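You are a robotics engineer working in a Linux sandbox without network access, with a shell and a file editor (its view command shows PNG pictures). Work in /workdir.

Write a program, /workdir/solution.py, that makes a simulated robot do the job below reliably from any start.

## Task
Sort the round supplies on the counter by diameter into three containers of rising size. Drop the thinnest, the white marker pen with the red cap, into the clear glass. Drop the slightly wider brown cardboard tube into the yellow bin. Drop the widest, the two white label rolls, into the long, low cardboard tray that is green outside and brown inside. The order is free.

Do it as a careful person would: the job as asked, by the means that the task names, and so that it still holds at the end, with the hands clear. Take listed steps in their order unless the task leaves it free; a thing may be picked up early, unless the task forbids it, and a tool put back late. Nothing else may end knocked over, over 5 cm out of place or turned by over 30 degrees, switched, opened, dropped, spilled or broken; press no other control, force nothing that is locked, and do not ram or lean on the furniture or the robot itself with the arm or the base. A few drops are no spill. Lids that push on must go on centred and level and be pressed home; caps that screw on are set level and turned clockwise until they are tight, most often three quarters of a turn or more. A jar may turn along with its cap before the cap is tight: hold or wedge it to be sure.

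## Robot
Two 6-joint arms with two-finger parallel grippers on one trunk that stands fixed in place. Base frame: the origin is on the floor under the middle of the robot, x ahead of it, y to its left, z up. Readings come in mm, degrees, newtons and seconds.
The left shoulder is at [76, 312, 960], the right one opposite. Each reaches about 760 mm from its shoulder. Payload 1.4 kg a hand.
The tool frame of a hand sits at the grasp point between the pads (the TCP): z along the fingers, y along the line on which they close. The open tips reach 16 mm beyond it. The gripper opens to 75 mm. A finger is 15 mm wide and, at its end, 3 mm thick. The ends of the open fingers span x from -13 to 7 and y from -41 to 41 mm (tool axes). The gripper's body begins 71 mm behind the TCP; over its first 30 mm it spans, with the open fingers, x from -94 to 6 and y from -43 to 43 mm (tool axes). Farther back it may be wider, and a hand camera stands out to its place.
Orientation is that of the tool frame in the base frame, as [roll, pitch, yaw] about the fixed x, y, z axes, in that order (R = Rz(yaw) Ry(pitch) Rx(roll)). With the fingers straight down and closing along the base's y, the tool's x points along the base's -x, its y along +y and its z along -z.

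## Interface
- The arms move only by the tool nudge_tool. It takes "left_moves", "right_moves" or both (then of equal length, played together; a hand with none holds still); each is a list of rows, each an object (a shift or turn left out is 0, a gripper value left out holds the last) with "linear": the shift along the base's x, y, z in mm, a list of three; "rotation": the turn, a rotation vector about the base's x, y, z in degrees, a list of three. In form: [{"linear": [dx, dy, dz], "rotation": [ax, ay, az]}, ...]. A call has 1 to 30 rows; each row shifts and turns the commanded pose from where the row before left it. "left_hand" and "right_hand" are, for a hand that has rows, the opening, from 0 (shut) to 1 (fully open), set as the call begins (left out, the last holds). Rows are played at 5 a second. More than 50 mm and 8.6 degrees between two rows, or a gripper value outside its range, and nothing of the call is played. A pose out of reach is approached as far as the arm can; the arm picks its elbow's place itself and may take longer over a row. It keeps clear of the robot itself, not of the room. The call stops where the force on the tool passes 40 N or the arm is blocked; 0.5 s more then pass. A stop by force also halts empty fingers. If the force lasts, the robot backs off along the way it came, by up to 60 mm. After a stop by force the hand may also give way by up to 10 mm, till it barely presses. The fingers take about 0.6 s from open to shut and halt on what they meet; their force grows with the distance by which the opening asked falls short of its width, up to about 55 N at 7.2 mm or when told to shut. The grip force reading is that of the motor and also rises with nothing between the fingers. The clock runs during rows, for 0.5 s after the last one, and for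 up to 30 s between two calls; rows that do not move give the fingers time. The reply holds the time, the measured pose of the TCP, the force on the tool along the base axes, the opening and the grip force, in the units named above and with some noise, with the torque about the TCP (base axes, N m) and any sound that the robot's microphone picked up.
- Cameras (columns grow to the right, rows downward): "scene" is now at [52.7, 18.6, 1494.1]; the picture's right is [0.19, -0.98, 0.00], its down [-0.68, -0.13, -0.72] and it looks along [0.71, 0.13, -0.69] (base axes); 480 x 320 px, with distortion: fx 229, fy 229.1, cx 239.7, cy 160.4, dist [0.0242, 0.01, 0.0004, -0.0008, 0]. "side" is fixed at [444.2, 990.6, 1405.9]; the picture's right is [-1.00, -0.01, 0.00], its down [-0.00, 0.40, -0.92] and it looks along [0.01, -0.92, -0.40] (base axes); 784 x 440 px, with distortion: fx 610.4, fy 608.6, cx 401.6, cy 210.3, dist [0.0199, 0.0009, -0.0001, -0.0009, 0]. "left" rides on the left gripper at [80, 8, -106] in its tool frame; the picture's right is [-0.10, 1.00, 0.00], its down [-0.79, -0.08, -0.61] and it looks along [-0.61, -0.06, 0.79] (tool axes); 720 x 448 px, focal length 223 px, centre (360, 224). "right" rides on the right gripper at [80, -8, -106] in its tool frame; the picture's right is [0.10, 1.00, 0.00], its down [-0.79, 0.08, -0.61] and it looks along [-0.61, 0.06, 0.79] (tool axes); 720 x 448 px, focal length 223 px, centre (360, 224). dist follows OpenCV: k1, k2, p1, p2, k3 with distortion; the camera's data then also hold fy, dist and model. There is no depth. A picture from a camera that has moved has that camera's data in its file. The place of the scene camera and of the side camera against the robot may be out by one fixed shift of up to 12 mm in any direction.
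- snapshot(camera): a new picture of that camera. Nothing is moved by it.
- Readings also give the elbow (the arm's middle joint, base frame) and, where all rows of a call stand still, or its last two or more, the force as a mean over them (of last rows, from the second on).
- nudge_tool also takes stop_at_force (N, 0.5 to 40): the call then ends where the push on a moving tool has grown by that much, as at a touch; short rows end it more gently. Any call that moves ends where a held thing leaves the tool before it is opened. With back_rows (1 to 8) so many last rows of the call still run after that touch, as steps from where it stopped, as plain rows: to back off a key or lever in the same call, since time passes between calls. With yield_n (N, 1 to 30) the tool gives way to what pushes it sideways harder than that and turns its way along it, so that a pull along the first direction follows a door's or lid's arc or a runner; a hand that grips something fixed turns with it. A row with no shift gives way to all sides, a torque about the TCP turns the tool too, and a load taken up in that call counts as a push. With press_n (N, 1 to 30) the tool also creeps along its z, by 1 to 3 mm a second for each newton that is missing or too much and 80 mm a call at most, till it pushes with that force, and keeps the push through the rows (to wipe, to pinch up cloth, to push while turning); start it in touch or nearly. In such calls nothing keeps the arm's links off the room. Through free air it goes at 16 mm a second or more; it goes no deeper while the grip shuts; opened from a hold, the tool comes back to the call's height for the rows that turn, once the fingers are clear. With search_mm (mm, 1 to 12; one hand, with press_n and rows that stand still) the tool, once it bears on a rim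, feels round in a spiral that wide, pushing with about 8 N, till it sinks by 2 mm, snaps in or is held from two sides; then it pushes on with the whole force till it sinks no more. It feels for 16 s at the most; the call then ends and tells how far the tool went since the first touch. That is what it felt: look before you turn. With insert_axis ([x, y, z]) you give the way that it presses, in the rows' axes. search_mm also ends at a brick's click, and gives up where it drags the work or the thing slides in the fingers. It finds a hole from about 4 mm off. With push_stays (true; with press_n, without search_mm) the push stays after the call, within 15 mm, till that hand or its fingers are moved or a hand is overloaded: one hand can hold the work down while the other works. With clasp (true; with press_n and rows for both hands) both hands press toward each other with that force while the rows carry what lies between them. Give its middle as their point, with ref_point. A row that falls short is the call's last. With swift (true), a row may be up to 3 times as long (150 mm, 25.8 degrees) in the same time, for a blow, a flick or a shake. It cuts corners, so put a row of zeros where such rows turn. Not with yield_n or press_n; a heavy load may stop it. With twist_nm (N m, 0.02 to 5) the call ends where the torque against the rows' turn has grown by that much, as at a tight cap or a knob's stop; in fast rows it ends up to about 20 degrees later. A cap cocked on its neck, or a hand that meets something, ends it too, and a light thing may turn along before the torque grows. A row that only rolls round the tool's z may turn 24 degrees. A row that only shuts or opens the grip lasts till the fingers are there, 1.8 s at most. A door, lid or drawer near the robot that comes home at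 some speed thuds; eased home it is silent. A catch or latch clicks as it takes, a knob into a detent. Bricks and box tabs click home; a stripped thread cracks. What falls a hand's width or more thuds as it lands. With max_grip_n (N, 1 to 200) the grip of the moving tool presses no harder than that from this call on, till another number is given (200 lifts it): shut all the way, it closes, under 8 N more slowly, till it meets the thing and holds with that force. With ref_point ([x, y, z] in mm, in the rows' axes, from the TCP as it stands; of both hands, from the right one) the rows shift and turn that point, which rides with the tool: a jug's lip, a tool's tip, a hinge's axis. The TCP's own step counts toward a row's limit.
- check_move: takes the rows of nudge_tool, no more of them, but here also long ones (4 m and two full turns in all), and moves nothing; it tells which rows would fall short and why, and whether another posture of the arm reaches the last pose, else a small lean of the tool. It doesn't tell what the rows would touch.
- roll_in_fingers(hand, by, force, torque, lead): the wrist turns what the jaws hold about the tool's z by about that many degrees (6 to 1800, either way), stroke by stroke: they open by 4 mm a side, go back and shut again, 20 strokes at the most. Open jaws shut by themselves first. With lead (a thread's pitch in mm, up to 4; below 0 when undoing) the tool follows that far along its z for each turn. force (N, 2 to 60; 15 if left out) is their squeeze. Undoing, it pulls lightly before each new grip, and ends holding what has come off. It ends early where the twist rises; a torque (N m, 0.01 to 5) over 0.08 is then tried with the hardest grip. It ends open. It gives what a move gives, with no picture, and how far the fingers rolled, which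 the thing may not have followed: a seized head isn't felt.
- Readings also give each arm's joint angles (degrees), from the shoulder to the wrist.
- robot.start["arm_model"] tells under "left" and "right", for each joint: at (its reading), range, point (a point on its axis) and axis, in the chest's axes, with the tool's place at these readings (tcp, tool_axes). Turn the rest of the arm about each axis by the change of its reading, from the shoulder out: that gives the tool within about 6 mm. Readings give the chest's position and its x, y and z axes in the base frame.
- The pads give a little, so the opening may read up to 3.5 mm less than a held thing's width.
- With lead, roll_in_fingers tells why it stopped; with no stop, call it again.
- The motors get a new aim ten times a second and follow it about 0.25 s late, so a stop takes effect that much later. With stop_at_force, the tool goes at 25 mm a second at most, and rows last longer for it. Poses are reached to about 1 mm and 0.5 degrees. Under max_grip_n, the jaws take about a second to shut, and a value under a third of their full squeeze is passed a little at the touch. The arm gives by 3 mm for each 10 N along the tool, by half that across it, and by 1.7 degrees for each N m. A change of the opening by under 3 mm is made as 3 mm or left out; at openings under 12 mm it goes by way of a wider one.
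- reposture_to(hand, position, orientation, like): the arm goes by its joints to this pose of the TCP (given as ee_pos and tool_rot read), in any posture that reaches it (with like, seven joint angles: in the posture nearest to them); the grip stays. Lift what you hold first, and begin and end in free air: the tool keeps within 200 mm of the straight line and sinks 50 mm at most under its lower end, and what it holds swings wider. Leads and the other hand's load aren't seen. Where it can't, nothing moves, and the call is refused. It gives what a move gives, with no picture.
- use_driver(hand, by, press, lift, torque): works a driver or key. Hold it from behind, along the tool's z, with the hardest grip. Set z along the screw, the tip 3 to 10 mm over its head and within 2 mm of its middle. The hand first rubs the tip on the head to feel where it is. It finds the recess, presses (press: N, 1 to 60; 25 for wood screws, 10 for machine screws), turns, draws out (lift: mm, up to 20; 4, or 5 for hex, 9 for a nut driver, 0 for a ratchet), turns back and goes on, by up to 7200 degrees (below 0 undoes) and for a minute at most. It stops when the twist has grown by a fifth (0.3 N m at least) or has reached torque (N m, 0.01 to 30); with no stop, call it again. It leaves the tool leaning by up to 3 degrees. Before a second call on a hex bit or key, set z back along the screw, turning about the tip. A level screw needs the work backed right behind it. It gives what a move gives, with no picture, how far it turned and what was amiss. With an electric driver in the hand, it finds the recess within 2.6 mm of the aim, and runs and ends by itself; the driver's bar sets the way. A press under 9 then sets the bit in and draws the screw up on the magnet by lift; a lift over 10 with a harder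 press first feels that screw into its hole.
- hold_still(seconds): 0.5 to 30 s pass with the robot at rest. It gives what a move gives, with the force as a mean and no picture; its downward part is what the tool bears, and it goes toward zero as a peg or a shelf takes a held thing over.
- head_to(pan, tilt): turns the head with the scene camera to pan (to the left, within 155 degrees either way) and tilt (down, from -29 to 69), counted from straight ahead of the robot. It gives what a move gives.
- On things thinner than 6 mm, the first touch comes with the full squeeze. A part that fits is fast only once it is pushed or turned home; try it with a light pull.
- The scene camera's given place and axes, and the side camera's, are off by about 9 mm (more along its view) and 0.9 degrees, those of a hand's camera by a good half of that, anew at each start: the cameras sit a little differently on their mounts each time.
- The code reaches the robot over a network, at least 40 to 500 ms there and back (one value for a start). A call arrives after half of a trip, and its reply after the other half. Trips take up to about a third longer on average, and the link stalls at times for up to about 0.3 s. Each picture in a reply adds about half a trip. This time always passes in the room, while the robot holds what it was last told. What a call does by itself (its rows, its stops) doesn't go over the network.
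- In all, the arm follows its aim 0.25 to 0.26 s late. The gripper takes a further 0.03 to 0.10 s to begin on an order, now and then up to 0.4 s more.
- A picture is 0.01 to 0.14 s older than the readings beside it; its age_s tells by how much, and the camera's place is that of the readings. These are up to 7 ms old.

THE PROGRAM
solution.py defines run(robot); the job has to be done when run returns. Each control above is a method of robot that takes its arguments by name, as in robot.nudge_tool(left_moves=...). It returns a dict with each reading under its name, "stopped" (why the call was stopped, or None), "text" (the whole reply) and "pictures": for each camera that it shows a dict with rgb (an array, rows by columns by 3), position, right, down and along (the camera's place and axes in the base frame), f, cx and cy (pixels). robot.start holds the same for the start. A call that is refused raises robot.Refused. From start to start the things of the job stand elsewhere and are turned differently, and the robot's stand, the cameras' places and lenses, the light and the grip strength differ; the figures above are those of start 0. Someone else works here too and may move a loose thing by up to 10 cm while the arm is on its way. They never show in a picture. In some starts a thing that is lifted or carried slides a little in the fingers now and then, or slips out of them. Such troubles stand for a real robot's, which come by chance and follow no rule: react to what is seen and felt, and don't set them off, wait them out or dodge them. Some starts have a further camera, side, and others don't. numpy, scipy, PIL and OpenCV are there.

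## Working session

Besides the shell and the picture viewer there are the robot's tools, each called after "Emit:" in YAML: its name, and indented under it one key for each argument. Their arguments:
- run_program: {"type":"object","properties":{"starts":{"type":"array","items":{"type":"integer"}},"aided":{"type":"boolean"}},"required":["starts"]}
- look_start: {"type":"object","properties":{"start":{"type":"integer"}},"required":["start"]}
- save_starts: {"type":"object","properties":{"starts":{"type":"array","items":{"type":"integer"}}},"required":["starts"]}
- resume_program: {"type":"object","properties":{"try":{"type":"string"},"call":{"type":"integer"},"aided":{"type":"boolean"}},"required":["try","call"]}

Start 0 reads:
time: 0.0
left_ee_pos: [327.6, 534.3, 893.1]
left_tool_rot: [179.5, 0.1, -179.7]
left_wrist_force: [-0.4, -0.2, 0.0]
left_torque: [0.01, -0.02, -0.01]
left_finger_gap: 75.0
left_grip_force: 0.0
left_joint angles: [-36.9, 27.8, 0.0, 89.6, 62.1, 90.3, -36.5]
left_elbow: [175.2, 386.0, 1193.1]
right_ee_pos: [398.3, -300.1, 885.7]
right_tool_rot: [-179.7, 0.4, -179.5]
right_wrist_force: [0.9, 0.1, 0.2]
right_torque: [-0.03, -0.03, -0.01]
right_finger_gap: 75.0
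right_grip_force: 0.1
right_joint angles: [0.2, 26.6, 0.0, 93.3, 59.7, 90.3, -0.3]
right_elbow: [197.8, -298.9, 1196.2]
chest position: [0.0, -0.1, 959.8]
chest axes: [[1.0, 0.0, 0.0], [0.0, 1.0, 0.0], [0.0, 0.0, 1.0]]
head pan, tilt: [10.7, 43.5]
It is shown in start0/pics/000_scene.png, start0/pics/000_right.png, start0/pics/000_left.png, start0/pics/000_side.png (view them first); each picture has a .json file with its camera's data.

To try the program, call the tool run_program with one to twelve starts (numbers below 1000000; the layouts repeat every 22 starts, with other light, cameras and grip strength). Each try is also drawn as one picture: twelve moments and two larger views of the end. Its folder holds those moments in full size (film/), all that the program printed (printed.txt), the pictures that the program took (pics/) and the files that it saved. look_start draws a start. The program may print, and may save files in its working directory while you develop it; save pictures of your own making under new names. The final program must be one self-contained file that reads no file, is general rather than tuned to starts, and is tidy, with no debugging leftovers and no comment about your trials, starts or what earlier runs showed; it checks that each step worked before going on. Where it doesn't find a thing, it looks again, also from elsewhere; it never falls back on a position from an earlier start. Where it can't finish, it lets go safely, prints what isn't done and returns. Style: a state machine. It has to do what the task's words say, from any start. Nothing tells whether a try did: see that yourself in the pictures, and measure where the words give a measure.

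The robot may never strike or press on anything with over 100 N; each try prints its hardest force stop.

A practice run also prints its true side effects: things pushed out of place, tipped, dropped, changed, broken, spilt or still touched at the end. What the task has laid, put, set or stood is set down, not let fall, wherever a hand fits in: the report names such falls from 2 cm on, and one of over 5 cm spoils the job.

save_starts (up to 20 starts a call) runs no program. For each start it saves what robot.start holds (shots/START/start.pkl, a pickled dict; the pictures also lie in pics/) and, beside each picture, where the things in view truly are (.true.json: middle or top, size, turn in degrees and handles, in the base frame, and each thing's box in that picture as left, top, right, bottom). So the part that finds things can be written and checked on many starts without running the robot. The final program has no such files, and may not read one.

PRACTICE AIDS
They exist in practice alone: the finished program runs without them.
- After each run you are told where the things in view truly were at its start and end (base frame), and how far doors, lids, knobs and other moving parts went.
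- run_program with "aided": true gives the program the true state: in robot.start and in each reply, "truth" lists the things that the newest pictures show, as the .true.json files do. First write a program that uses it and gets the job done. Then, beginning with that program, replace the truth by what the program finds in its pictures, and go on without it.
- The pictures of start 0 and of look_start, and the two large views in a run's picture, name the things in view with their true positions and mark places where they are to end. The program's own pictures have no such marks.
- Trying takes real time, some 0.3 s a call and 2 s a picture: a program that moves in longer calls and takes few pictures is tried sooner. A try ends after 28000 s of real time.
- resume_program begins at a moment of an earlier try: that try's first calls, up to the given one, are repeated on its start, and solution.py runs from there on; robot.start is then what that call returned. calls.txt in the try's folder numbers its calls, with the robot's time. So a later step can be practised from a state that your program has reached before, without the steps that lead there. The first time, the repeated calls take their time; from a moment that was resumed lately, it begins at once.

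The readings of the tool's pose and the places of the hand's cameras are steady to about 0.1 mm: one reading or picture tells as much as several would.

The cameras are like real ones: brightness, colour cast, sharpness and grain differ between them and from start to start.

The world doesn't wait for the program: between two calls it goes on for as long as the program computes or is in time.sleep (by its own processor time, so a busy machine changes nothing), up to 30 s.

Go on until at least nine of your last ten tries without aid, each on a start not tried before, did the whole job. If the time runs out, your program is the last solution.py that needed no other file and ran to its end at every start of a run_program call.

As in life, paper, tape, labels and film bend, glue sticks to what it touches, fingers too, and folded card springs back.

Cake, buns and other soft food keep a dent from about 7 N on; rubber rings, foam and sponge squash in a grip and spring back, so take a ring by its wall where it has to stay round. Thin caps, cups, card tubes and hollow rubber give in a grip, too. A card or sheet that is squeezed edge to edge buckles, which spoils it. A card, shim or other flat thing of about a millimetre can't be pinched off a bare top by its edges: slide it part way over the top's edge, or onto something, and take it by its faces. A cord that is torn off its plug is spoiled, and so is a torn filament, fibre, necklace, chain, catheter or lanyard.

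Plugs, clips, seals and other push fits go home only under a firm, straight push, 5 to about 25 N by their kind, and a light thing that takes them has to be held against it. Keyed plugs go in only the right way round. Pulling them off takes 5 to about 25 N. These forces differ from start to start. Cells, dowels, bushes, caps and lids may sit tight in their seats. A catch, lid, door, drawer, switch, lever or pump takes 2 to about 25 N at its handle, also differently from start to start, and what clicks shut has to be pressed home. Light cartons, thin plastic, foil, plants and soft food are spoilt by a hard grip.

```bash
cd /workdir; ls -laR . | head -50; for f in start0/pics/*.json; do echo $f; cat $f; echo; done; nproc; free -g; python3 -c "import cv2, numpy, scipy, sys; print(cv2.__version__, numpy.__version__, scipy.__version__, sys.version)"
```

```text
.:
total 16
drwxr-xr-x  4 agent agent 4096 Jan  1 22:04 .
drwxr-xr-x 22 root  root  4096 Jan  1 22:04 ..
drwxr-xr-x  2 agent agent 4096 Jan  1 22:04 pics
drwxr-xr-x  3 agent agent 4096 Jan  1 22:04 start0

./pics:
total 8
drwxr-xr-x 2 agent agent 4096 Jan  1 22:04 .
drwxr-xr-x 4 agent agent 4096 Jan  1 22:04 ..

./start0:
total 12
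drwxr-xr-x 3 agent agent 4096 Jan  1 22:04 .
drwxr-xr-x 4 agent agent 4096 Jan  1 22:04 ..
drwxr-xr-x 2 agent agent 4096 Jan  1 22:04 pics

./start0/pics:
total 1588
drwxr-xr-x 2 agent agent   4096 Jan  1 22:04 .
drwxr-xr-x 3 agent agent   4096 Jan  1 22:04 ..
-rw-r--r-- 1 agent agent    195 Jan  1  1970 000_left.json
-rw-r--r-- 1 agent agent 463658 Jan  1  1970 000_left.png
-rw-r--r-- 1 agent agent    196 Jan  1  1970 000_right.json
-rw-r--r-- 1 agent agent 458126 Jan  1  1970 000_right.png
-rw-r--r-- 1 agent agent    269 Jan  1  1970 000_scene.json
-rw-r--r-- 1 agent agent 252576 Jan  1  1970 000_scene.png
-rw-r--r-- 1 agent agent    276 Jan  1  1970 000_side.json
-rw-r--r-- 1 agent agent 420906 Jan  1  1970 000_side.png
start0/pics/000_left.json
{"position": [246.9, 540.5, 1000.2], "right": [0.091, 0.9958, 0.009], "down": [0.7859, -0.0773, 0.6137], "along": [0.6118, -0.0488, -0.7895], "f": 223.2, "cx": 360.0, "cy": 224.0, "age_s": 0.096}
start0/pics/000_right.json
{"position": [318.4, -308.2, 989.4], "right": [-0.107, 0.9942, -0.0069], "down": [0.7814, 0.0883, 0.6178], "along": [0.6148, 0.0607, -0.7863], "f": 223.2, "cx": 360.0, "cy": 224.0, "age_s": 0.101}
start0/pics/000_scene.json
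{"position": [52.7, 18.6, 1494.1], "right": [0.1852, -0.9827, 0.0], "down": [-0.6768, -0.1276, -0.725], "along": [0.7124, 0.1343, -0.6888], "f": 229.0, "cx": 239.7, "cy": 160.4, "fy": 229.1, "dist": [0.0242, 0.01, 0.0004, -0.0008, 0], "model": "radial", "age_s": 0.109}
start0/pics/000_side.json
{"position": [444.2, 990.6, 1405.9], "right": [-0.9999, -0.0107, 0.0], "down": [-0.0043, 0.3998, -0.9166], "along": [0.0098, -0.9165, -0.3998], "f": 610.4, "cx": 401.6, "cy": 210.3, "fy": 608.6, "dist": [0.0199, 0.0009, -0.0001, -0.0009, 0], "model": "radial", "age_s": 0.119}
2
               total        used        free      shared  buff/cache   available
Mem:               3           0           3           0           0           3
Swap:              0           0           0
4.12.0 2.3.5 1.16.1 3.13.15 (main, Aug  5 2026, 12:25:43) [GCC 15.3.0]
```

View /workdir/start0/pics/000_scene.png

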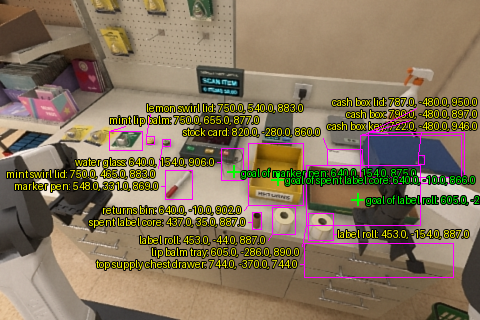

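View /workdir/start0/pics/000_right.png

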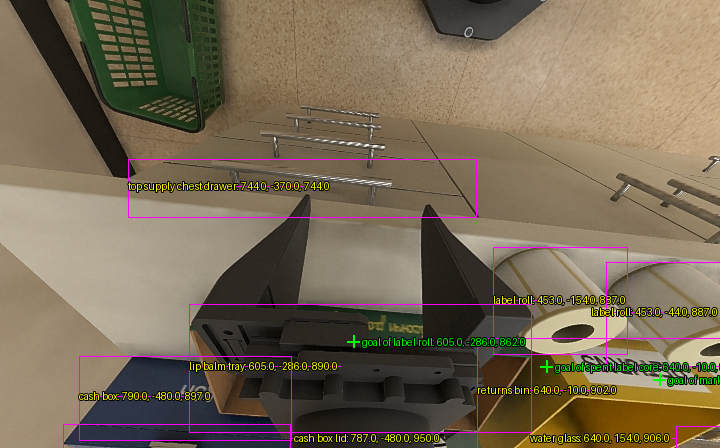

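View /workdir/start0/pics/000_left.png

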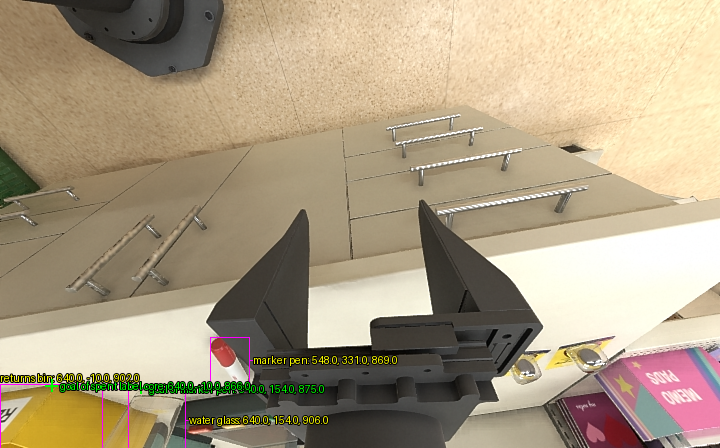

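View /workdir/start0/pics/000_side.png

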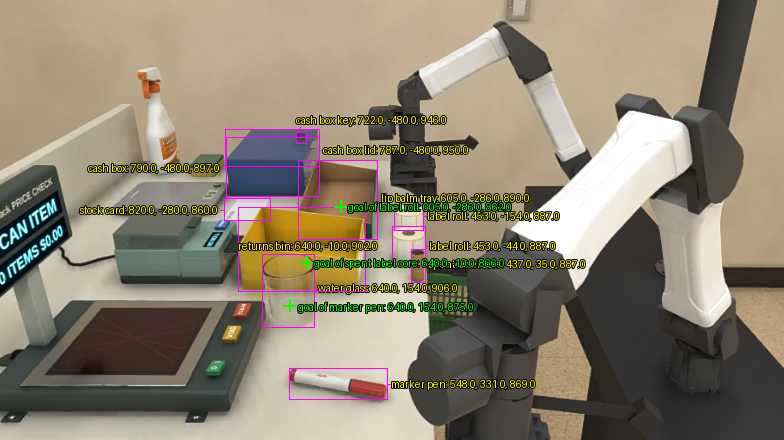

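Emit:
save_starts:
  starts: [0,1,2,3,4,5,6,7,8,9,10,11,12,13,14,15,16,17,18,19]

```text
shots/0: start.pkl, pics/000_scene.true.json, pics/000_right.true.json, pics/000_left.true.json, pics/000_side.true.json
shots/1: start.pkl, pics/000_scene.true.json, pics/000_right.true.json, pics/000_left.true.json, pics/000_side.true.json
shots/2: start.pkl, pics/000_scene.true.json, pics/000_right.true.json, pics/000_left.true.json, pics/000_side.true.json
start 3: the simulator could not run this start; take another
shots/4: start.pkl, pics/000_scene.true.json, pics/000_right.true.json, pics/000_left.true.json, pics/000_side.true.json
shots/5: start.pkl, pics/000_scene.true.json, pics/000_right.true.json, pics/000_left.true.json, pics/000_side.true.json
shots/6: start.pkl, pics/000_scene.true.json, pics/000_right.true.json, pics/000_left.true.json, pics/000_side.true.json
shots/7: start.pkl, pics/000_scene.true.json, pics/000_right.true.json, pics/000_left.true.json, pics/000_side.true.json
shots/8: start.pkl, pics/000_scene.true.json, pics/000_right.true.json, pics/000_left.true.json, pics/000_side.true.json
shots/9: start.pkl, pics/000_scene.true.json, pics/000_right.true.json, pics/000_left.true.json, pics/000_side.true.json
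shots/10: start.pkl, pics/000_scene.true.json, pics/000_right.true.json, pics/000_left.true.json, pics/000_side.true.json
shots/11: start.pkl, pics/000_scene.true.json, pics/000_right.true.json, pics/000_left.true.json, pics/000_side.true.json
shots/12: start.pkl, pics/000_scene.true.json, pics/000_right.true.json, pics/000_left.true.json, pics/000_side.true.json
start 13: the simulator could not run this start; take another
shots/14: start.pkl, pics/000_scene.true.json, pics/000_right.true.json, pics/000_left.true.json, pics/000_side.true.json
shots/15: start.pkl, pics/000_scene.true.json, pics/000_right.true.json, pics/000_left.true.json, pics/000_side.true.json
shots/16: start.pkl, pics/000_scene.true.json, pics/000_right.true.json, pics/000_left.true.json, pics/000_side.true.json
shots/17: start.pkl, pics/000_scene.true.json, pics/000_right.true.json, pics/000_left.true.json, pics/000_side.true.json
shots/18: start.pkl, pics/000_scene.true.json, pics/000_right.true.json, pics/000_left.true.json, pics/000_side.true.json
shots/19: start.pkl, pics/000_scene.true.json, pics/000_right.true.json, pics/000_left.true.json, pics/000_side.true.json
```

```bash
cd /workdir; ls -R shots/0; cat shots/0/pics/000_scene.true.json; echo; python3 -c "
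import pickle
s=pickle.load(open('shots/0/start.pkl','rb'))
for k,v in s.items():
    if k=='pictures':
        for c,p in v.items(): print(c,{a:(b if a!='rgb' else b.shape) for a,b in p.items()})
    else: print(k,':',v)
"
```

```text
shots/0:
pics
start.pkl

shots/0/pics:
000_left.json
000_left.png
000_left.true.json
000_right.json
000_right.png
000_right.true.json
000_scene.json
000_scene.png
000_scene.true.json
000_side.json
000_side.png
000_side.true.json
{"time_s": 0.0, "things": [{"name": "marker pen", "centre": [548.0, 331.0, 869.0], "size": [135.0, 20.0, 18.0], "yaw": 165.0, "tilt": 0, "foot_top_z": [860.0, 878.0], "box": [165, 170, 192, 199]}, {"name": "water glass", "centre": [640.0, 154.0, 906.0], "size": [80.0, 78.0, 92.0], "yaw": -169.0, "tilt": 0, "foot_top_z": [860.0, 952.0], "box": [221, 148, 243, 180]}, {"name": "spent label core", "centre": [437.0, 35.0, 887.0], "size": [25.0, 26.0, 54.0], "yaw": 108.0, "tilt": 0, "foot_top_z": [860.0, 914.0], "box": [252, 212, 261, 229]}, {"name": "returns bin", "centre": [640.0, -10.0, 902.0], "size": [170.0, 200.0, 85.0], "yaw": -90.0, "tilt": 0, "foot_top_z": [860.0, 945.0], "box": [248, 143, 303, 205]}, {"name": "label roll", "centre": [453.0, -154.0, 887.0], "size": [60.0, 60.0, 54.0], "yaw": 60.0, "tilt": 0, "foot_top_z": [860.0, 914.0], "box": [308, 213, 333, 240]}, {"name": "lip balm tray", "top": [605.0, -286.0, 862.0], "size": [310.0, 140.0], "yaw": -89.0}, {"name": "label roll", "centre": [453.0, -44.0, 887.0], "size": [60.0, 60.0, 54.0], "yaw": -15.0, "tilt": 0, "foot_top_z": [860.0, 914.0], "box": [272, 207, 295, 234]}, {"name": "lip balm tray", "centre": [605.0, -286.0, 890.0], "size": [320.0, 150.0, 60.0], "yaw": -89.0, "tilt": 0, "foot_top_z": [860.0, 920.0], "box": [306, 165, 420, 225]}, {"name": "cash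 box key", "centre": [722.0, -480.0, 946.0], "handles": [[724.0, -480.0, 973.0]], "moves": "turns", "axis": [0.0, 0.0, 1.0], "pivot": [724.0, -480.0, 954.0], "now": 0.0, "shut_open": [0.0, 90.0], "box": [418, 155, 424, 164]}, {"name": "top supply chest drawer", "centre": [744.0, -370.0, 744.0], "handles": [[432.0, -370.0, 761.0]], "moves": "slides", "axis": [-1.0, 0.0, 0.0], "now": 0.0, "shut_open": [0.0, 615.0], "box": [304, 243, 453, 277]}, {"name": "stock card", "centre": [820.0, -280.0, 860.0], "size": [127.0, 76.0, 0.0], "yaw": -90.0, "tilt": 0, "foot_top_z": [860.0, 860.0], "box": [327, 149, 362, 165]}, {"name": "mint lip balm", "centre": [750.0, 655.0, 877.0], "size": [90.0, 125.0, 33.0], "yaw": -85.0, "tilt": 0, "foot_top_z": [860.0, 893.0], "box": [109, 131, 142, 150]}, {"name": "lemon swirl lid", "centre": [750.0, 540.0, 883.0], "size": [32.0, 32.0, 27.0], "yaw": -90.0, "tilt": 0, "foot_top_z": [869.0, 896.0], "box": [146, 136, 154, 144]}, {"name": "cash box", "centre": [790.0, -480.0, 897.0], "size": [250.0, 180.0, 75.0], "yaw": -90.0, "tilt": 0, "foot_top_z": [860.0, 935.0], "box": [360, 135, 461, 183]}, {"name": "cash box lid", "centre": [787.0, -480.0, 950.0], "handles": [[690.0, -480.0, 949.0]], "moves": "turns", "axis": [0.0, 1.0, 0.0], "pivot": [881.0, -480.0, 935.0], "now": -0.0, "shut_open": [0.0, 105.0], "box": [368, 132, 464, 177]}, {"name": "mint swirl lid", "centre": [750.0, 465.0, 883.0], "size": [32.0, 32.0, 27.0], "yaw": -90.0, "tilt": 0, "foot_top_z": [869.0, 896.0], "box": [162, 139, 170, 146]}]}
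stopped : None
text : time: 0.0
left_ee_pos: [327.6, 534.3, 893.1]
left_tool_rot: [179.5, 0.1, -179.7]
left_wrist_force: [-0.4, -0.2, 0.0]
left_torque: [0.01, -0.02, -0.01]
left_finger_gap: 75.0
left_grip_force: 0.0
left_joint angles: [-36.9, 27.8, 0.0, 89.6, 62.1, 90.3, -36.5]
left_elbow: [175.2, 386.0, 1193.1]
right_ee_pos: [398.3, -300.1, 885.7]
right_tool_rot: [-179.7, 0.4, -179.5]
right_wrist_force: [0.9, 0.1, 0.2]
right_torque: [-0.03, -0.03, -0.01]
right_finger_gap: 75.0
right_grip_force: 0.1
right_joint angles: [0.2, 26.6, 0.0, 93.3, 59.7, 90.3, -0.3]
right_elbow: [197.8, -298.9, 1196.2]
chest position: [0.0, -0.1, 959.8]
chest axes: [[1.0, 0.0, 0.0], [0.0, 1.0, 0.0], [0.0, 0.0, 1.0]]
head pan, tilt: [10.7, 43.5]
time : 0.0
left_ee_pos : [327.6, 534.3, 893.1]
left_tool_rot : [179.5, 0.1, -179.7]
left_wrist_force : [-0.4, -0.2, 0.0]
left_torque : [0.01, -0.02, -0.01]
left_finger_gap : 75.0
left_grip_force : 0.0
left_joint angles : [-36.9, 27.8, 0.0, 89.6, 62.1, 90.3, -36.5]
left_elbow : [175.2, 386.0, 1193.1]
right_ee_pos : [398.3, -300.1, 885.7]
right_tool_rot : [-179.7, 0.4, -179.5]
right_wrist_force : [0.9, 0.1, 0.2]
right_torque : [-0.03, -0.03, -0.01]
right_finger_gap : 75.0
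right_grip_force : 0.1
right_joint angles : [0.2, 26.6, 0.0, 93.3, 59.7, 90.3, -0.3]
right_elbow : [197.8, -298.9, 1196.2]
chest position : [0.0, -0.1, 959.8]
chest axes : [[1.0, 0.0, 0.0], [0.0, 1.0, 0.0], [0.0, 0.0, 1.0]]
head pan, tilt : [10.7, 43.5]
scene {'position': array([  52.7,   18.6, 1494.1]), 'right': array([ 0.1852, -0.9827,  0.    ]), 'down': array([-0.6768, -0.1276, -0.725 ]), 'along': array([ 0.7124,  0.1343, -0.6888]), 'f': 229.0, 'cx': 239.7, 'cy': 160.4, 'fy': 229.1, 'dist': array([ 0.0242,  0.01  ,  0.0004, -0.0008,  0.    ]), 'model': 'radial', 'age_s': 0.109, 'rgb': (320, 480, 3)}
right {'position': array([ 318.4, -308.2,  989.4]), 'right': array([-0.107 ,  0.9942, -0.0069]), 'down': array([0.7814, 0.0883, 0.6178]), 'along': array([ 0.6148,  0.0607, -0.7863]), 'f': 223.2, 'cx': 360.0, 'cy': 224.0, 'age_s': 0.101, 'rgb': (448, 720, 3)}
left {'position': array([ 246.9,  540.5, 1000.2]), 'right': array([0.091 , 0.9958, 0.009 ]), 'down': array([ 0.7859, -0.0773,  0.6137]), 'along': array([ 0.6118, -0.0488, -0.7895]), 'f': 223.2, 'cx': 360.0, 'cy': 224.0, 'age_s': 0.096, 'rgb': (448, 720, 3)}
side {'position': array([ 444.2,  990.6, 1405.9]), 'right': array([-0.9999, -0.0107,  0.    ]), 'down': array([-0.0043,  0.3998, -0.9166]), 'along': array([ 0.0098, -0.9165, -0.3998]), 'f': 610.4, 'cx': 401.6, 'cy': 210.3, 'fy': 608.6, 'dist': array([ 0.0199,  0.0009, -0.0001, -0.0009,  0.    ]), 'model': 'radial', 'age_s': 0.119, 'rgb': (440, 784, 3)}
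arm_model : {'left': {'at': [-36.86, 27.84, 0.0, 89.65, 62.11, 90.32, -36.51], 'range': [[-148.0, 173.0], [-88.0, 118.0], [0.0, 0.0], [2.0, 175.0], [-88.0, 88.0], [2.0, 178.0], [-118.0, 118.0]], 'point': [[60.0, 300.0, -40.9], [76.0, 312.0, 0.0], [76.0, 312.0, 0.0], [174.7, 385.9, 233.4], [370.7, 532.9, 173.6], [402.7, 557.0, 99.9], [371.2, 533.6, 64.3]], 'axis': [[0.0, 0.0, -1.0], [-0.5999, 0.8001, 0.0], [0.0, 0.0, 0.0], [-0.5999, 0.8001, 0.0], [-0.5999, 0.8001, 0.0], [0.8001, 0.5999, 0.0071], [-0.0023, -0.0087, 1.0]], 'slides': [False, False, False, False, False, False, False], 'tcp': [327.5, 534.4, -66.8], 'tool_axes': [[-1.0, -0.0061, -0.0024], [-0.0061, 0.9999, 0.0087], [0.0023, 0.0087, -1.0]]}, 'right': {'at': [0.2, 26.59, 0.0, 93.29, 59.7, 90.34, -0.31], 'range': [[-148.0, 173.0], [-88.0, 118.0], [0.0, 0.0], [2.0, 175.0], [-88.0, 88.0], [2.0, 178.0], [-118.0, 118.0]], 'point': [[60.0, -300.0, -40.9], [80.0, -299.9, 0.0], [80.0, -299.9, 0.0], [198.2, -299.5, 236.1], [440.5, -298.7, 166.1], [480.5, -298.6, 92.4], [441.3, -298.9, 56.8]], 'axis': [[0.0, 0.0, 1.0], [-0.0034, 1.0, 0.0], [0.0, 0.0, 0.0], [-0.0034, 1.0, 0.0], [-0.0034, 1.0, 0.0], [-1.0, -0.0034, -0.0075], [0.0075, -0.0059, -1.0]], 'slides': [False, False, False, False, False, False, False], 'tcp': [398.3, -300.1, -74.5], 'tool_axes': [[-0.9999, -0.0089, -0.0075], [-0.0089, 0.9999, -0.006], [0.0075, -0.0059, -1.0]]}}
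```

Emit:
save_starts:
  starts: [20,21,22,23,24,25,26,27,28,29,30,31,32,33,34,35,36,37,38,39]

```text
shots/20: start.pkl, pics/000_scene.true.json, pics/000_right.true.json, pics/000_left.true.json, pics/000_side.true.json
start 21: the simulator could not run this start; take another
shots/22: start.pkl, pics/000_scene.true.json, pics/000_right.true.json, pics/000_left.true.json, pics/000_side.true.json
shots/23: start.pkl, pics/000_scene.true.json, pics/000_right.true.json, pics/000_left.true.json, pics/000_side.true.json
shots/24: start.pkl, pics/000_scene.true.json, pics/000_right.true.json, pics/000_left.true.json, pics/000_side.true.json
start 25: the simulator could not run this start; take another
shots/26: start.pkl, pics/000_scene.true.json, pics/000_right.true.json, pics/000_left.true.json, pics/000_side.true.json
shots/27: start.pkl, pics/000_scene.true.json, pics/000_right.true.json, pics/000_left.true.json, pics/000_side.true.json
shots/28: start.pkl, pics/000_scene.true.json, pics/000_right.true.json, pics/000_left.true.json, pics/000_side.true.json
shots/29: start.pkl, pics/000_scene.true.json, pics/000_right.true.json, pics/000_left.true.json, pics/000_side.true.json
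shots/30: start.pkl, pics/000_scene.true.json, pics/000_right.true.json, pics/000_left.true.json, pics/000_side.true.json
shots/31: start.pkl, pics/000_scene.true.json, pics/000_right.true.json, pics/000_left.true.json, pics/000_side.true.json
shots/32: start.pkl, pics/000_scene.true.json, pics/000_right.true.json, pics/000_left.true.json, pics/000_side.true.json
shots/33: start.pkl, pics/000_scene.true.json, pics/000_right.true.json, pics/000_left.true.json, pics/000_side.true.json
shots/34: start.pkl, pics/000_scene.true.json, pics/000_right.true.json, pics/000_left.true.json, pics/000_side.true.json
start 35: the simulator could not run this start; take another
shots/36: start.pkl, pics/000_scene.true.json, pics/000_right.true.json, pics/000_left.true.json, pics/000_side.true.json
shots/37: start.pkl, pics/000_scene.true.json, pics/000_right.true.json, pics/000_left.true.json, pics/000_side.true.json
shots/38: start.pkl, pics/000_scene.true.json, pics/000_right.true.json, pics/000_left.true.json, pics/000_side.true.json
shots/39: start.pkl, pics/000_scene.true.json, pics/000_right.true.json, pics/000_left.true.json, pics/000_side.true.json
```

```bash
cd /workdir; cat > tab.py <<'E'
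import pickle,json,glob,os
import numpy as np
for n in sorted(int(x) for x in os.listdir('shots')):
    if not os.path.exists(f'shots/{n}/start.pkl'): continue
    s=pickle.load(open(f'shots/{n}/start.pkl','rb'))
    T={}
    for f in glob.glob(f'shots/{n}/pics/*.true.json'):
        for t in json.load(open(f))['things']:
            if 'centre' in t: T[(t['name'],tuple(t['centre']))]=t
    print('==',n,list(s['pictures']),s['head pan, tilt'],s['left_ee_pos'],s['right_ee_pos'],s['chest position'], s['pictures']['scene']['rgb'].shape, s['pictures']['scene']['f'])
    for k in sorted(T):
        t=T[k]
        if k[0] in('marker pen','water glass','spent label core','returns bin','label roll','lip balm tray'):
            print('   ',k[0].ljust(18),t['centre'],t['size'],t['yaw'],t['tilt'],t['foot_top_z'])
    print('    others:',[(k[0],k[1]) for k in sorted(T) if k[0] not in('marker pen','water glass','spent label core','returns bin','label roll','lip balm tray')] if n<3 else [k[0] for k in sorted(T) if k[0] not in('marker pen','water glass','spent label core','returns bin','label roll','lip balm tray')].__len__())
E
python3 tab.py | head -170
```

```text
== 0 ['scene', 'right', 'left', 'side'] [10.7, 43.5] [327.6, 534.3, 893.1] [398.3, -300.1, 885.7] [0.0, -0.1, 959.8] (320, 480, 3) 229.0
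    label roll         [453.0, -154.0, 887.0] [60.0, 60.0, 54.0] 60.0 0 [860.0, 914.0]
    label roll         [453.0, -44.0, 887.0] [60.0, 60.0, 54.0] -15.0 0 [860.0, 914.0]
    lip balm tray      [605.0, -286.0, 890.0] [320.0, 150.0, 60.0] -89.0 0 [860.0, 920.0]
    marker pen         [548.0, 331.0, 869.0] [135.0, 20.0, 18.0] 165.0 0 [860.0, 878.0]
    returns bin        [640.0, -10.0, 902.0] [170.0, 200.0, 85.0] -90.0 0 [860.0, 945.0]
    spent label core   [437.0, 35.0, 887.0] [25.0, 26.0, 54.0] 108.0 0 [860.0, 914.0]
    water glass        [640.0, 154.0, 906.0] [80.0, 78.0, 92.0] -169.0 0 [860.0, 952.0]
    others: [('cash box', (790.0, -480.0, 897.0)), ('cash box key', (722.0, -480.0, 946.0)), ('cash box lid', (787.0, -480.0, 950.0)), ('lemon swirl lid', (750.0, 540.0, 883.0)), ('mint lip balm', (750.0, 655.0, 877.0)), ('mint swirl lid', (750.0, 465.0, 883.0)), ('stock card', (820.0, -280.0, 860.0)), ('top supply chest drawer', (744.0, -370.0, 744.0))]
== 1 ['scene', 'right', 'left', 'side'] [-7.9, 45.3] [330.1, 533.5, 887.2] [398.1, -296.7, 884.4] [-0.0, 0.0, 960.0] (320, 480, 3) 213.6
    label roll         [508.0, -86.0, 887.0] [60.0, 60.0, 54.0] -54.0 0 [860.0, 914.0]
    label roll         [527.0, -257.0, 887.0] [60.0, 60.0, 54.0] -22.0 0 [860.0, 914.0]
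    lip balm tray      [660.0, -280.0, 890.0] [320.0, 150.0, 60.0] -90.0 0 [860.0, 920.0]
    marker pen         [507.0, 261.0, 869.0] [135.0, 20.0, 18.0] 88.0 0 [860.0, 878.0]
    returns bin        [690.0, -10.0, 902.0] [170.0, 200.0, 85.0] -90.0 0 [860.0, 945.0]
    spent label core   [491.0, 99.0, 887.0] [25.0, 26.0, 54.0] 132.0 0 [860.0, 914.0]
    water glass        [652.0, 257.0, 906.0] [80.0, 78.0, 92.0] 25.0 0 [860.0, 952.0]
    others: [('cash box key', (772.0, -480.0, 946.0)), ('top supply chest drawer', (794.0, -370.0, 744.0))]
== 2 ['scene', 'right', 'left', 'side'] [11.0, 51.5] [288.1, 570.7, 893.0] [397.7, -302.8, 885.2] [0.0, -0.1, 960.0] (320, 480, 3) 187.0
    label roll         [426.0, 7.0, 887.0] [60.0, 60.0, 54.0] -168.0 0 [860.0, 914.0]
    label roll         [431.0, -102.0, 887.0] [60.0, 60.0, 54.0] 81.0 0 [860.0, 914.0]
    lip balm tray      [560.0, -230.0, 890.0] [320.0, 150.0, 60.0] -90.0 0 [860.0, 920.0]
    marker pen         [499.0, 400.0, 869.0] [135.0, 20.0, 18.0] 165.0 0 [860.0, 878.0]
    returns bin        [590.0, 40.0, 902.0] [170.0, 200.0, 85.0] -90.0 0 [860.0, 945.0]
    spent label core   [385.0, 153.0, 887.0] [25.0, 26.0, 54.0] -154.0 0 [860.0, 914.0]
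    water glass        [538.0, 292.0, 906.0] [80.0, 78.0, 92.0] -127.0 0 [860.0, 952.0]
    others: [('cash box', (740.0, -430.0, 897.0)), ('cash box key', (672.0, -430.0, 946.0)), ('cash box lid', (737.0, -430.0, 950.0)), ('lemon swirl lid', (700.0, 590.0, 883.0)), ('mint lip balm', (700.0, 705.0, 877.0)), ('second supply chest drawer', (694.0, -320.0, 608.0)), ('stock card', (770.0, -230.0, 860.0)), ('top supply chest drawer', (694.0, -320.0, 744.0))]
== 4 ['scene', 'right', 'left', 'side'] [2.9, 47.1] [397.5, 300.6, 892.8] [400.9, -297.5, 887.5] [-0.1, -0.0, 960.0] (320, 480, 3) 229.8
    label roll         [460.0, -205.0, 887.0] [60.0, 60.0, 54.0] -48.0 0 [860.0, 914.0]
    label roll         [490.0, -48.0, 887.0] [60.0, 60.0, 54.0] 11.0 0 [860.0, 914.0]
    lip balm tray      [610.0, -280.0, 890.0] [320.0, 150.0, 60.0] -90.0 0 [860.0, 920.0]
    marker pen         [588.0, 249.0, 869.0] [135.0, 20.0, 18.0] 172.0 0 [860.0, 878.0]
    returns bin        [640.0, -10.0, 902.0] [170.0, 200.0, 85.0] -90.0 0 [860.0, 945.0]
    spent label core   [466.0, 98.0, 887.0] [25.0, 26.0, 54.0] 35.0 0 [860.0, 914.0]
    water glass        [630.0, 146.0, 906.0] [80.0, 78.0, 92.0] 163.0 0 [860.0, 952.0]
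    others: 8
== 5 ['scene', 'right', 'left', 'side'] [-6.1, 55.5] [322.0, 541.4, 888.9] [397.8, -301.3, 885.5] [0.0, 0.1, 960.0] (320, 480, 3) 211.0
    label roll         [409.0, -212.0, 887.0] [60.0, 60.0, 54.0] -102.0 0 [860.0, 914.0]
    label roll         [416.0, -85.0, 887.0] [60.0, 60.0, 54.0] 168.0 0 [860.0, 914.0]
    lip balm tray      [560.0, -230.0, 890.0] [320.0, 150.0, 60.0] -90.0 0 [860.0, 920.0]
    marker pen         [510.0, 356.0, 869.0] [135.0, 20.0, 18.0] -126.0 0 [860.0, 878.0]
    returns bin        [590.0, 40.0, 902.0] [170.0, 200.0, 85.0] -90.0 0 [860.0, 945.0]
    spent label core   [433.0, 19.0, 887.0] [25.0, 26.0, 54.0] 168.0 0 [860.0, 914.0]
    water glass        [548.0, 224.0, 906.0] [80.0, 78.0, 92.0] 175.0 0 [860.0, 952.0]
    others: 8
== 6 ['scene', 'right', 'left', 'side'] [7.5, 41.5] [398.8, 299.8, 885.6] [305.7, -297.9, 884.4] [0.0, 0.2, 960.1] (320, 480, 3) 231.8
    label roll         [445.0, -245.0, 887.0] [60.0, 60.0, 54.0] 84.0 0 [860.0, 914.0]
    label roll         [461.0, -115.0, 887.0] [60.0, 60.0, 54.0] 43.0 0 [860.0, 914.0]
    lip balm tray      [610.0, -280.0, 890.0] [320.0, 150.0, 60.0] -90.0 0 [860.0, 920.0]
    marker pen         [474.0, 215.0, 869.0] [135.0, 20.0, 18.0] -68.0 0 [860.0, 878.0]
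    returns bin        [619.0, -1.0, 902.0] [170.0, 200.0, 85.0] 177.0 0 [860.0, 945.0]
    spent label core   [499.0, -15.0, 887.0] [25.0, 26.0, 54.0] -94.0 0 [860.0, 914.0]
    water glass        [580.0, 205.0, 906.0] [80.0, 78.0, 92.0] -175.0 0 [860.0, 952.0]
    others: 8
== 7 ['scene', 'right', 'left', 'side'] [-4.0, 56.3] [393.1, 302.5, 891.0] [307.4, -302.3, 884.7] [0.1, -0.0, 960.2] (320, 480, 3) 230.9
    label roll         [418.0, -257.0, 887.0] [60.0, 60.0, 54.0] -107.0 0 [860.0, 914.0]
    label roll         [420.0, -73.0, 887.0] [60.0, 60.0, 54.0] 114.0 0 [860.0, 914.0]
    lip balm tray      [560.0, -330.0, 890.0] [320.0, 150.0, 60.0] -90.0 0 [860.0, 920.0]
    marker pen         [405.0, 196.0, 869.0] [135.0, 20.0, 18.0] 129.0 0 [860.0, 878.0]
    returns bin        [590.0, -60.0, 902.0] [170.0, 200.0, 85.0] -90.0 0 [860.0, 945.0]
    spent label core   [491.0, 105.0, 887.0] [25.0, 26.0, 54.0] 147.0 0 [860.0, 914.0]
    water glass        [592.0, 205.0, 906.0] [80.0, 78.0, 92.0] -172.0 0 [860.0, 952.0]
    others: 8
== 8 ['scene', 'right', 'left', 'side'] [2.2, 56.5] [349.4, 510.8, 888.4] [396.3, -301.8, 884.8] [0.0, 0.0, 960.0] (320, 480, 3) 194.2
    label roll         [454.0, -57.0, 887.0] [60.0, 60.0, 54.0] 3.0 0 [860.0, 914.0]
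    label roll         [470.0, -299.0, 887.0] [60.0, 60.0, 54.0] -143.0 0 [860.0, 914.0]
    lip balm tray      [610.0, -330.0, 890.0] [320.0, 150.0, 60.0] -90.0 0 [860.0, 920.0]
    marker pen         [467.0, 289.0, 869.0] [135.0, 20.0, 18.0] -116.0 0 [860.0, 878.0]
    returns bin        [640.0, -60.0, 902.0] [170.0, 200.0, 85.0] -90.0 0 [860.0, 945.0]
    spent label core   [484.0, 15.0, 887.0] [25.0, 26.0, 54.0] 154.0 0 [860.0, 914.0]
    water glass        [629.0, 99.0, 906.0] [80.0, 78.0, 92.0] -76.0 0 [860.0, 952.0]
    others: 8
== 9 ['scene', 'right', 'left', 'side'] [8.1, 55.9] [323.5, 540.3, 889.1] [397.6, -299.5, 885.4] [0.0, 0.0, 960.0] (320, 480, 3) 179.0
    label roll         [455.0, -194.0, 887.0] [60.0, 60.0, 54.0] 159.0 0 [860.0, 914.0]
    label roll         [464.0, -32.0, 887.0] [60.0, 60.0, 54.0] -130.0 0 [860.0, 914.0]
    lip balm tray      [604.0, -316.0, 890.0] [320.0, 150.0, 60.0] 93.0 0 [860.0, 920.0]
    marker pen         [523.0, 358.0, 869.0] [135.0, 20.0, 18.0] -119.0 0 [860.0, 878.0]
    returns bin        [640.0, -10.0, 902.0] [170.0, 200.0, 85.0] -90.0 0 [860.0, 945.0]
    spent label core   [496.0, 116.0, 887.0] [25.0, 26.0, 54.0] 150.0 0 [860.0, 914.0]
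    water glass        [571.0, 187.0, 906.0] [80.0, 78.0, 92.0] -172.0 0 [860.0, 952.0]
    others: 8
== 10 ['scene', 'right', 'left', 'side'] [4.7, 46.4] [344.3, 517.4, 887.5] [308.7, -298.0, 885.3] [-0.1, -0.1, 960.0] (320, 480, 3) 221.6
    label roll         [454.0, -333.0, 887.0] [60.0, 60.0, 54.0] -60.0 0 [860.0, 914.0]
    label roll         [456.0, -178.0, 887.0] [60.0, 60.0, 54.0] -149.0 0 [860.0, 914.0]
    lip balm tray      [610.0, -280.0, 890.0] [320.0, 150.0, 60.0] -90.0 0 [860.0, 920.0]
    marker pen         [547.0, 300.0, 869.0] [135.0, 20.0, 18.0] 9.0 0 [860.0, 878.0]
    returns bin        [646.0, 2.0, 902.0] [170.0, 200.0, 85.0] -1.0 0 [860.0, 945.0]
    spent label core   [472.0, 61.0, 887.0] [25.0, 26.0, 54.0] -117.0 0 [860.0, 914.0]
    water glass        [540.0, 184.0, 906.0] [80.0, 78.0, 92.0] -36.0 0 [860.0, 952.0]
    others: 6
== 11 ['scene', 'right', 'left', 'side'] [10.1, 57.6] [354.7, 503.6, 888.1] [397.0, -302.5, 884.4] [-0.0, -0.1, 960.1] (320, 480, 3) 204.0
    label roll         [482.0, -304.0, 887.0] [60.0, 60.0, 54.0] -12.0 0 [860.0, 914.0]
    label roll         [483.0, -185.0, 887.0] [60.0, 60.0, 54.0] 66.0 0 [860.0, 914.0]
    lip balm tray      [610.0, -330.0, 890.0] [320.0, 150.0, 60.0] -90.0 0 [860.0, 920.0]
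    marker pen         [470.0, 329.0, 869.0] [135.0, 20.0, 18.0] 126.0 0 [860.0, 878.0]
    returns bin        [640.0, -60.0, 902.0] [170.0, 200.0, 85.0] -90.0 0 [860.0, 945.0]
    spent label core   [474.0, -82.0, 887.0] [25.0, 26.0, 54.0] -107.0 0 [860.0, 914.0]
    water glass        [600.0, 205.0, 906.0] [80.0, 78.0, 92.0] -164.0 0 [860.0, 952.0]
    others: 8
== 12 ['scene', 'right', 'left', 'side'] [-2.0, 56.1] [398.9, 299.6, 885.2] [302.3, -300.9, 884.9] [0.0, 0.2, 960.1] (320, 480, 3) 187.9
    label roll         [469.0, -328.0, 887.0] [60.0, 60.0, 54.0] -174.0 0 [860.0, 914.0]
    label roll         [481.0, -72.0, 887.0] [60.0, 60.0, 54.0] -158.0 0 [860.0, 914.0]
    lip balm tray      [610.0, -330.0, 890.0] [320.0, 150.0, 60.0] -90.0 0 [860.0, 920.0]
    marker pen         [609.0, 200.0, 869.0] [135.0, 20.0, 18.0] -2.0 0 [860.0, 878.0]
    returns bin        [640.0, -60.0, 902.0] [170.0, 200.0, 85.0] -90.0 0 [860.0, 945.0]
    spent label core   [439.0, 31.0, 887.0] [25.0, 26.0, 54.0] -20.0 0 [860.0, 914.0]
    water glass        [539.0, 116.0, 906.0] [80.0, 78.0, 92.0] -110.0 0 [860.0, 952.0]
    others: 5
== 14 ['scene', 'right', 'left', 'side'] [6.8, 48.3] [397.2, 300.0, 885.1] [397.5, -301.7, 884.4] [-0.0, -0.0, 960.0] (320, 480, 3) 208.1
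    label roll         [474.0, -10.0, 887.0] [60.0, 60.0, 54.0] -167.0 0 [860.0, 914.0]
    label roll         [477.0, -183.0, 887.0] [60.0, 60.0, 54.0] -177.0 0 [860.0, 914.0]
    lip balm tray      [610.0, -230.0, 890.0] [320.0, 150.0, 60.0] -90.0 0 [860.0, 920.0]
    marker pen         [448.0, 253.0, 869.0] [135.0, 20.0, 18.0] 82.0 0 [860.0, 878.0]
    returns bin        [640.0, 40.0, 902.0] [170.0, 200.0, 85.0] -90.0 0 [860.0, 945.0]
    spent label core   [456.0, 154.0, 887.0] [25.0, 26.0, 54.0] -25.0 0 [860.0, 914.0]
    water glass        [597.0, 267.0, 906.0] [80.0, 78.0, 92.0] 70.0 0 [860.0, 952.0]
    others: 8
== 15 ['scene', 'right', 'left', 'side'] [0.7, 58.0] [308.8, 553.3, 888.1] [396.9, -297.3, 884.9] [0.1, -0.0, 960.0] (320, 480, 3) 217.0
    label roll         [415.0, -45.0, 887.0] [60.0, 60.0, 54.0] 117.0 0 [860.0, 914.0]
    label roll         [424.0, -186.0, 887.0] [60.0, 60.0, 54.0] 52.0 0 [860.0, 914.0]
    lip balm tray      [560.0, -230.0, 890.0] [320.0, 150.0, 60.0] -90.0 0 [860.0, 920.0]
    marker pen         [428.0, 412.0, 869.0] [135.0, 20.0, 18.0] 81.0 0 [860.0, 878.0]
    returns bin        [590.0, 40.0, 902.0] [170.0, 200.0, 85.0] -90.0 0 [860.0, 945.0]
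    spent label core   [450.0, 50.0, 887.0] [25.0, 26.0, 54.0] -27.0 0 [860.0, 914.0]
    water glass        [580.0, 239.0, 906.0] [80.0, 78.0, 92.0] -159.0 0 [860.0, 952.0]
    others: 8
== 16 ['scene', 'right', 'left', 'side'] [-9.8, 51.4] [397.2, 303.0, 884.2] [308.1, -300.9, 884.0] [0.1, 0.2, 959.9] (320, 480, 3) 180.2
    label roll         [423.0, -285.0, 887.0] [60.0, 60.0, 54.0] -115.0 0 [860.0, 914.0]
    label roll         [430.0, -110.0, 887.0] [60.0, 60.0, 54.0] -90.0 0 [860.0, 914.0]
    lip balm tray      [560.0, -280.0, 890.0] [320.0, 150.0, 60.0] -90.0 0 [860.0, 920.0]
    marker pen         [490.0, 161.0, 869.0] [135.0, 20.0, 18.0] 98.0 0 [860.0, 878.0]
    returns bin        [590.0, -10.0, 902.0] [170.0, 200.0, 85.0] -90.0 0 [860.0, 945.0]
    spent label core   [448.0, -42.0, 887.0] [25.0, 26.0, 54.0] -164.0 0 [860.0, 914.0]
    water glass        [587.0, 154.0, 906.0] [80.0, 78.0, 92.0] -110.0 0 [860.0, 952.0]
    others: 8
== 17 ['scene', 'right', 'left', 'side'] [0.8, 39.3] [397.8, 301.1, 884.3] [397.9, -302.4, 884.3] [0.0, 0.0, 960.0] (320, 480, 3) 213.6
    label roll         [521.0, -332.0, 887.0] [60.0, 60.0, 54.0] 95.0 0 [860.0, 914.0]
    label roll         [524.0, -134.0, 887.0] [60.0, 60.0, 54.0] 25.0 0 [860.0, 914.0]
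    lip balm tray      [660.0, -280.0, 890.0] [320.0, 150.0, 60.0] -90.0 0 [860.0, 920.0]
    marker pen         [539.0, 239.0, 869.0] [135.0, 20.0, 18.0] -80.0 0 [860.0, 878.0]
    returns bin        [680.0, 33.0, 902.0] [170.0, 200.0, 85.0] 86.0 0 [860.0, 945.0]
    spent label core   [516.0, 65.0, 887.0] [25.0, 26.0, 54.0] 51.0 0 [860.0, 914.0]
    water glass        [634.0, 259.0, 906.0] [80.0, 78.0, 92.0] -46.0 0 [860.0, 952.0]
    others: 7
== 18 ['scene', 'right', 'left', 'side'] [2.1, 55.4] [323.8, 538.2, 888.7] [307.0, -300.0, 884.3] [0.1, 0.1, 960.1] (320, 480, 3) 223.0
    label roll         [412.0, -257.0, 887.0] [60.0, 60.0, 54.0] 60.0 0 [860.0, 914.0]
    label roll         [418.0, -63.0, 887.0] [60.0, 60.0, 54.0] 169.0 0 [860.0, 914.0]
    lip balm tray      [560.0, -280.0, 890.0] [320.0, 150.0, 60.0] -90.0 0 [860.0, 920.0]
    marker pen         [458.0, 372.0, 869.0] [135.0, 20.0, 18.0] 167.0 0 [860.0, 878.0]
    returns bin        [579.0, 2.0, 902.0] [170.0, 200.0, 85.0] -89.0 0 [860.0, 945.0]
    spent label core   [414.0, 25.0, 887.0] [25.0, 26.0, 54.0] -92.0 0 [860.0, 914.0]
    water glass        [563.0, 276.0, 906.0] [80.0, 78.0, 92.0] -28.0 0 [860.0, 952.0]
    others: 8
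== 19 ['scene', 'right', 'left', 'side'] [-1.7, 51.8] [330.5, 532.9, 887.4] [306.0, -300.6, 884.6] [-0.1, -0.0, 960.0] (320, 480, 3) 246.0
    label roll         [451.0, -130.0, 887.0] [60.0, 60.0, 54.0] 127.0 0 [860.0, 914.0]
    label roll         [470.0, -247.0, 887.0] [60.0, 60.0, 54.0] 178.0 0 [860.0, 914.0]
    lip balm tray      [610.0, -280.0, 890.0] [320.0, 150.0, 60.0] -90.0 0 [860.0, 920.0]
    marker pen         [530.0, 318.0, 869.0] [135.0, 20.0, 18.0] 104.0 0 [860.0, 878.0]
    returns bin        [640.0, -10.0, 902.0] [170.0, 200.0, 85.0] -90.0 0 [860.0, 945.0]
    spent label core   [438.0, 72.0, 887.0] [25.0, 26.0, 54.0] -99.0 0 [860.0, 914.0]
    water glass        [626.0, 261.0, 906.0] [80.0, 78.0, 92.0] 90.0 0 [860.0, 952.0]
    others: 6
== 20 ['scene', 'right', 'left', 'side'] [-4.2, 47.8] [398.3, 300.3, 885.1] [396.5, -297.1, 884.1] [0.2, 0.1, 960.0] (320, 480, 3) 238.5
    label roll         [508.0, -33.0, 887.0] [60.0, 60.0, 54.0] -178.0 0 [860.0, 914.0]
    label roll         [532.0, -208.0, 887.0] [60.0, 60.0, 54.0] -80.0 0 [860.0, 914.0]
    lip balm tray      [660.0, -230.0, 890.0] [320.0, 150.0, 60.0] -90.0 0 [860.0, 920.0]
    marker pen         [620.0, 344.0, 869.0] [135.0, 20.0, 18.0] 150.0 0 [860.0, 878.0]
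    returns bin        [690.0, 40.0, 902.0] [170.0, 200.0, 85.0] -90.0 0 [860.0, 945.0]
    spent label core   [484.0, 160.0, 887.0] [25.0, 26.0, 54.0] 13.0 0 [860.0, 914.0]
    water glass        [652.0, 214.0, 906.0] [80.0, 78.0, 92.0] -114.0 0 [860.0, 952.0]Traceback (most recent call last):
  File "/workdir/tab.py", line 10, in <module>
    print('==',n,list(s['pictures']),s['head pan, tilt'],s['left_ee_pos'],s['right_ee_pos'],s['chest position'], s['pictures']['scene']['rgb'].shape, s['pictures']['scene']['f'])
    ~~~~~^^^^^^^^^^^^^^^^^^^^^^^^^^^^^^^^^^^^^^^^^^^^^^^^^^^^^^^^^^^^^^^^^^^^^^^^^^^^^^^^^^^^^^^^^^^^^^^^^^^^^^^^^^^^^^^^^^^^^^^^^^^^^^^^^^^^^^^^^^^^^^^^^^^^^^^^^^^^^^^^^^^^^^^^^
BrokenPipeError: [Errno 32] Broken pipe
```

```bash
cd /workdir; mkdir -p v; cat > mont.py <<'E'
import sys,cv2,numpy as np,os
def mont(ims,cols):
    h=max(i.shape[0] for i in ims); w=max(i.shape[1] for i in ims)
    rows=(len(ims)+cols-1)//cols
    M=np.zeros((h*rows,w*cols,3),np.uint8)
    for k,i in enumerate(ims):
        M[k//cols*h:k//cols*h+i.shape[0],k%cols*w:k%cols*w+i.shape[1]]=i
    return M
if __name__=='__main__':
    ns=[n for n in range(22) if os.path.exists(f'shots/{n}/start.pkl')]
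    ims=[]
    for n in ns:
        i=cv2.imread(f'shots/{n}/pics/000_scene.png'); cv2.putText(i,str(n),(5,20),0,0.7,(0,0,255),2); ims.append(i)
    cv2.imwrite('v/m1.png',mont(ims[:9],3)); cv2.imwrite('v/m2.png',mont(ims[9:],3))
E
python3 mont.py
```

```text
(no output)
```

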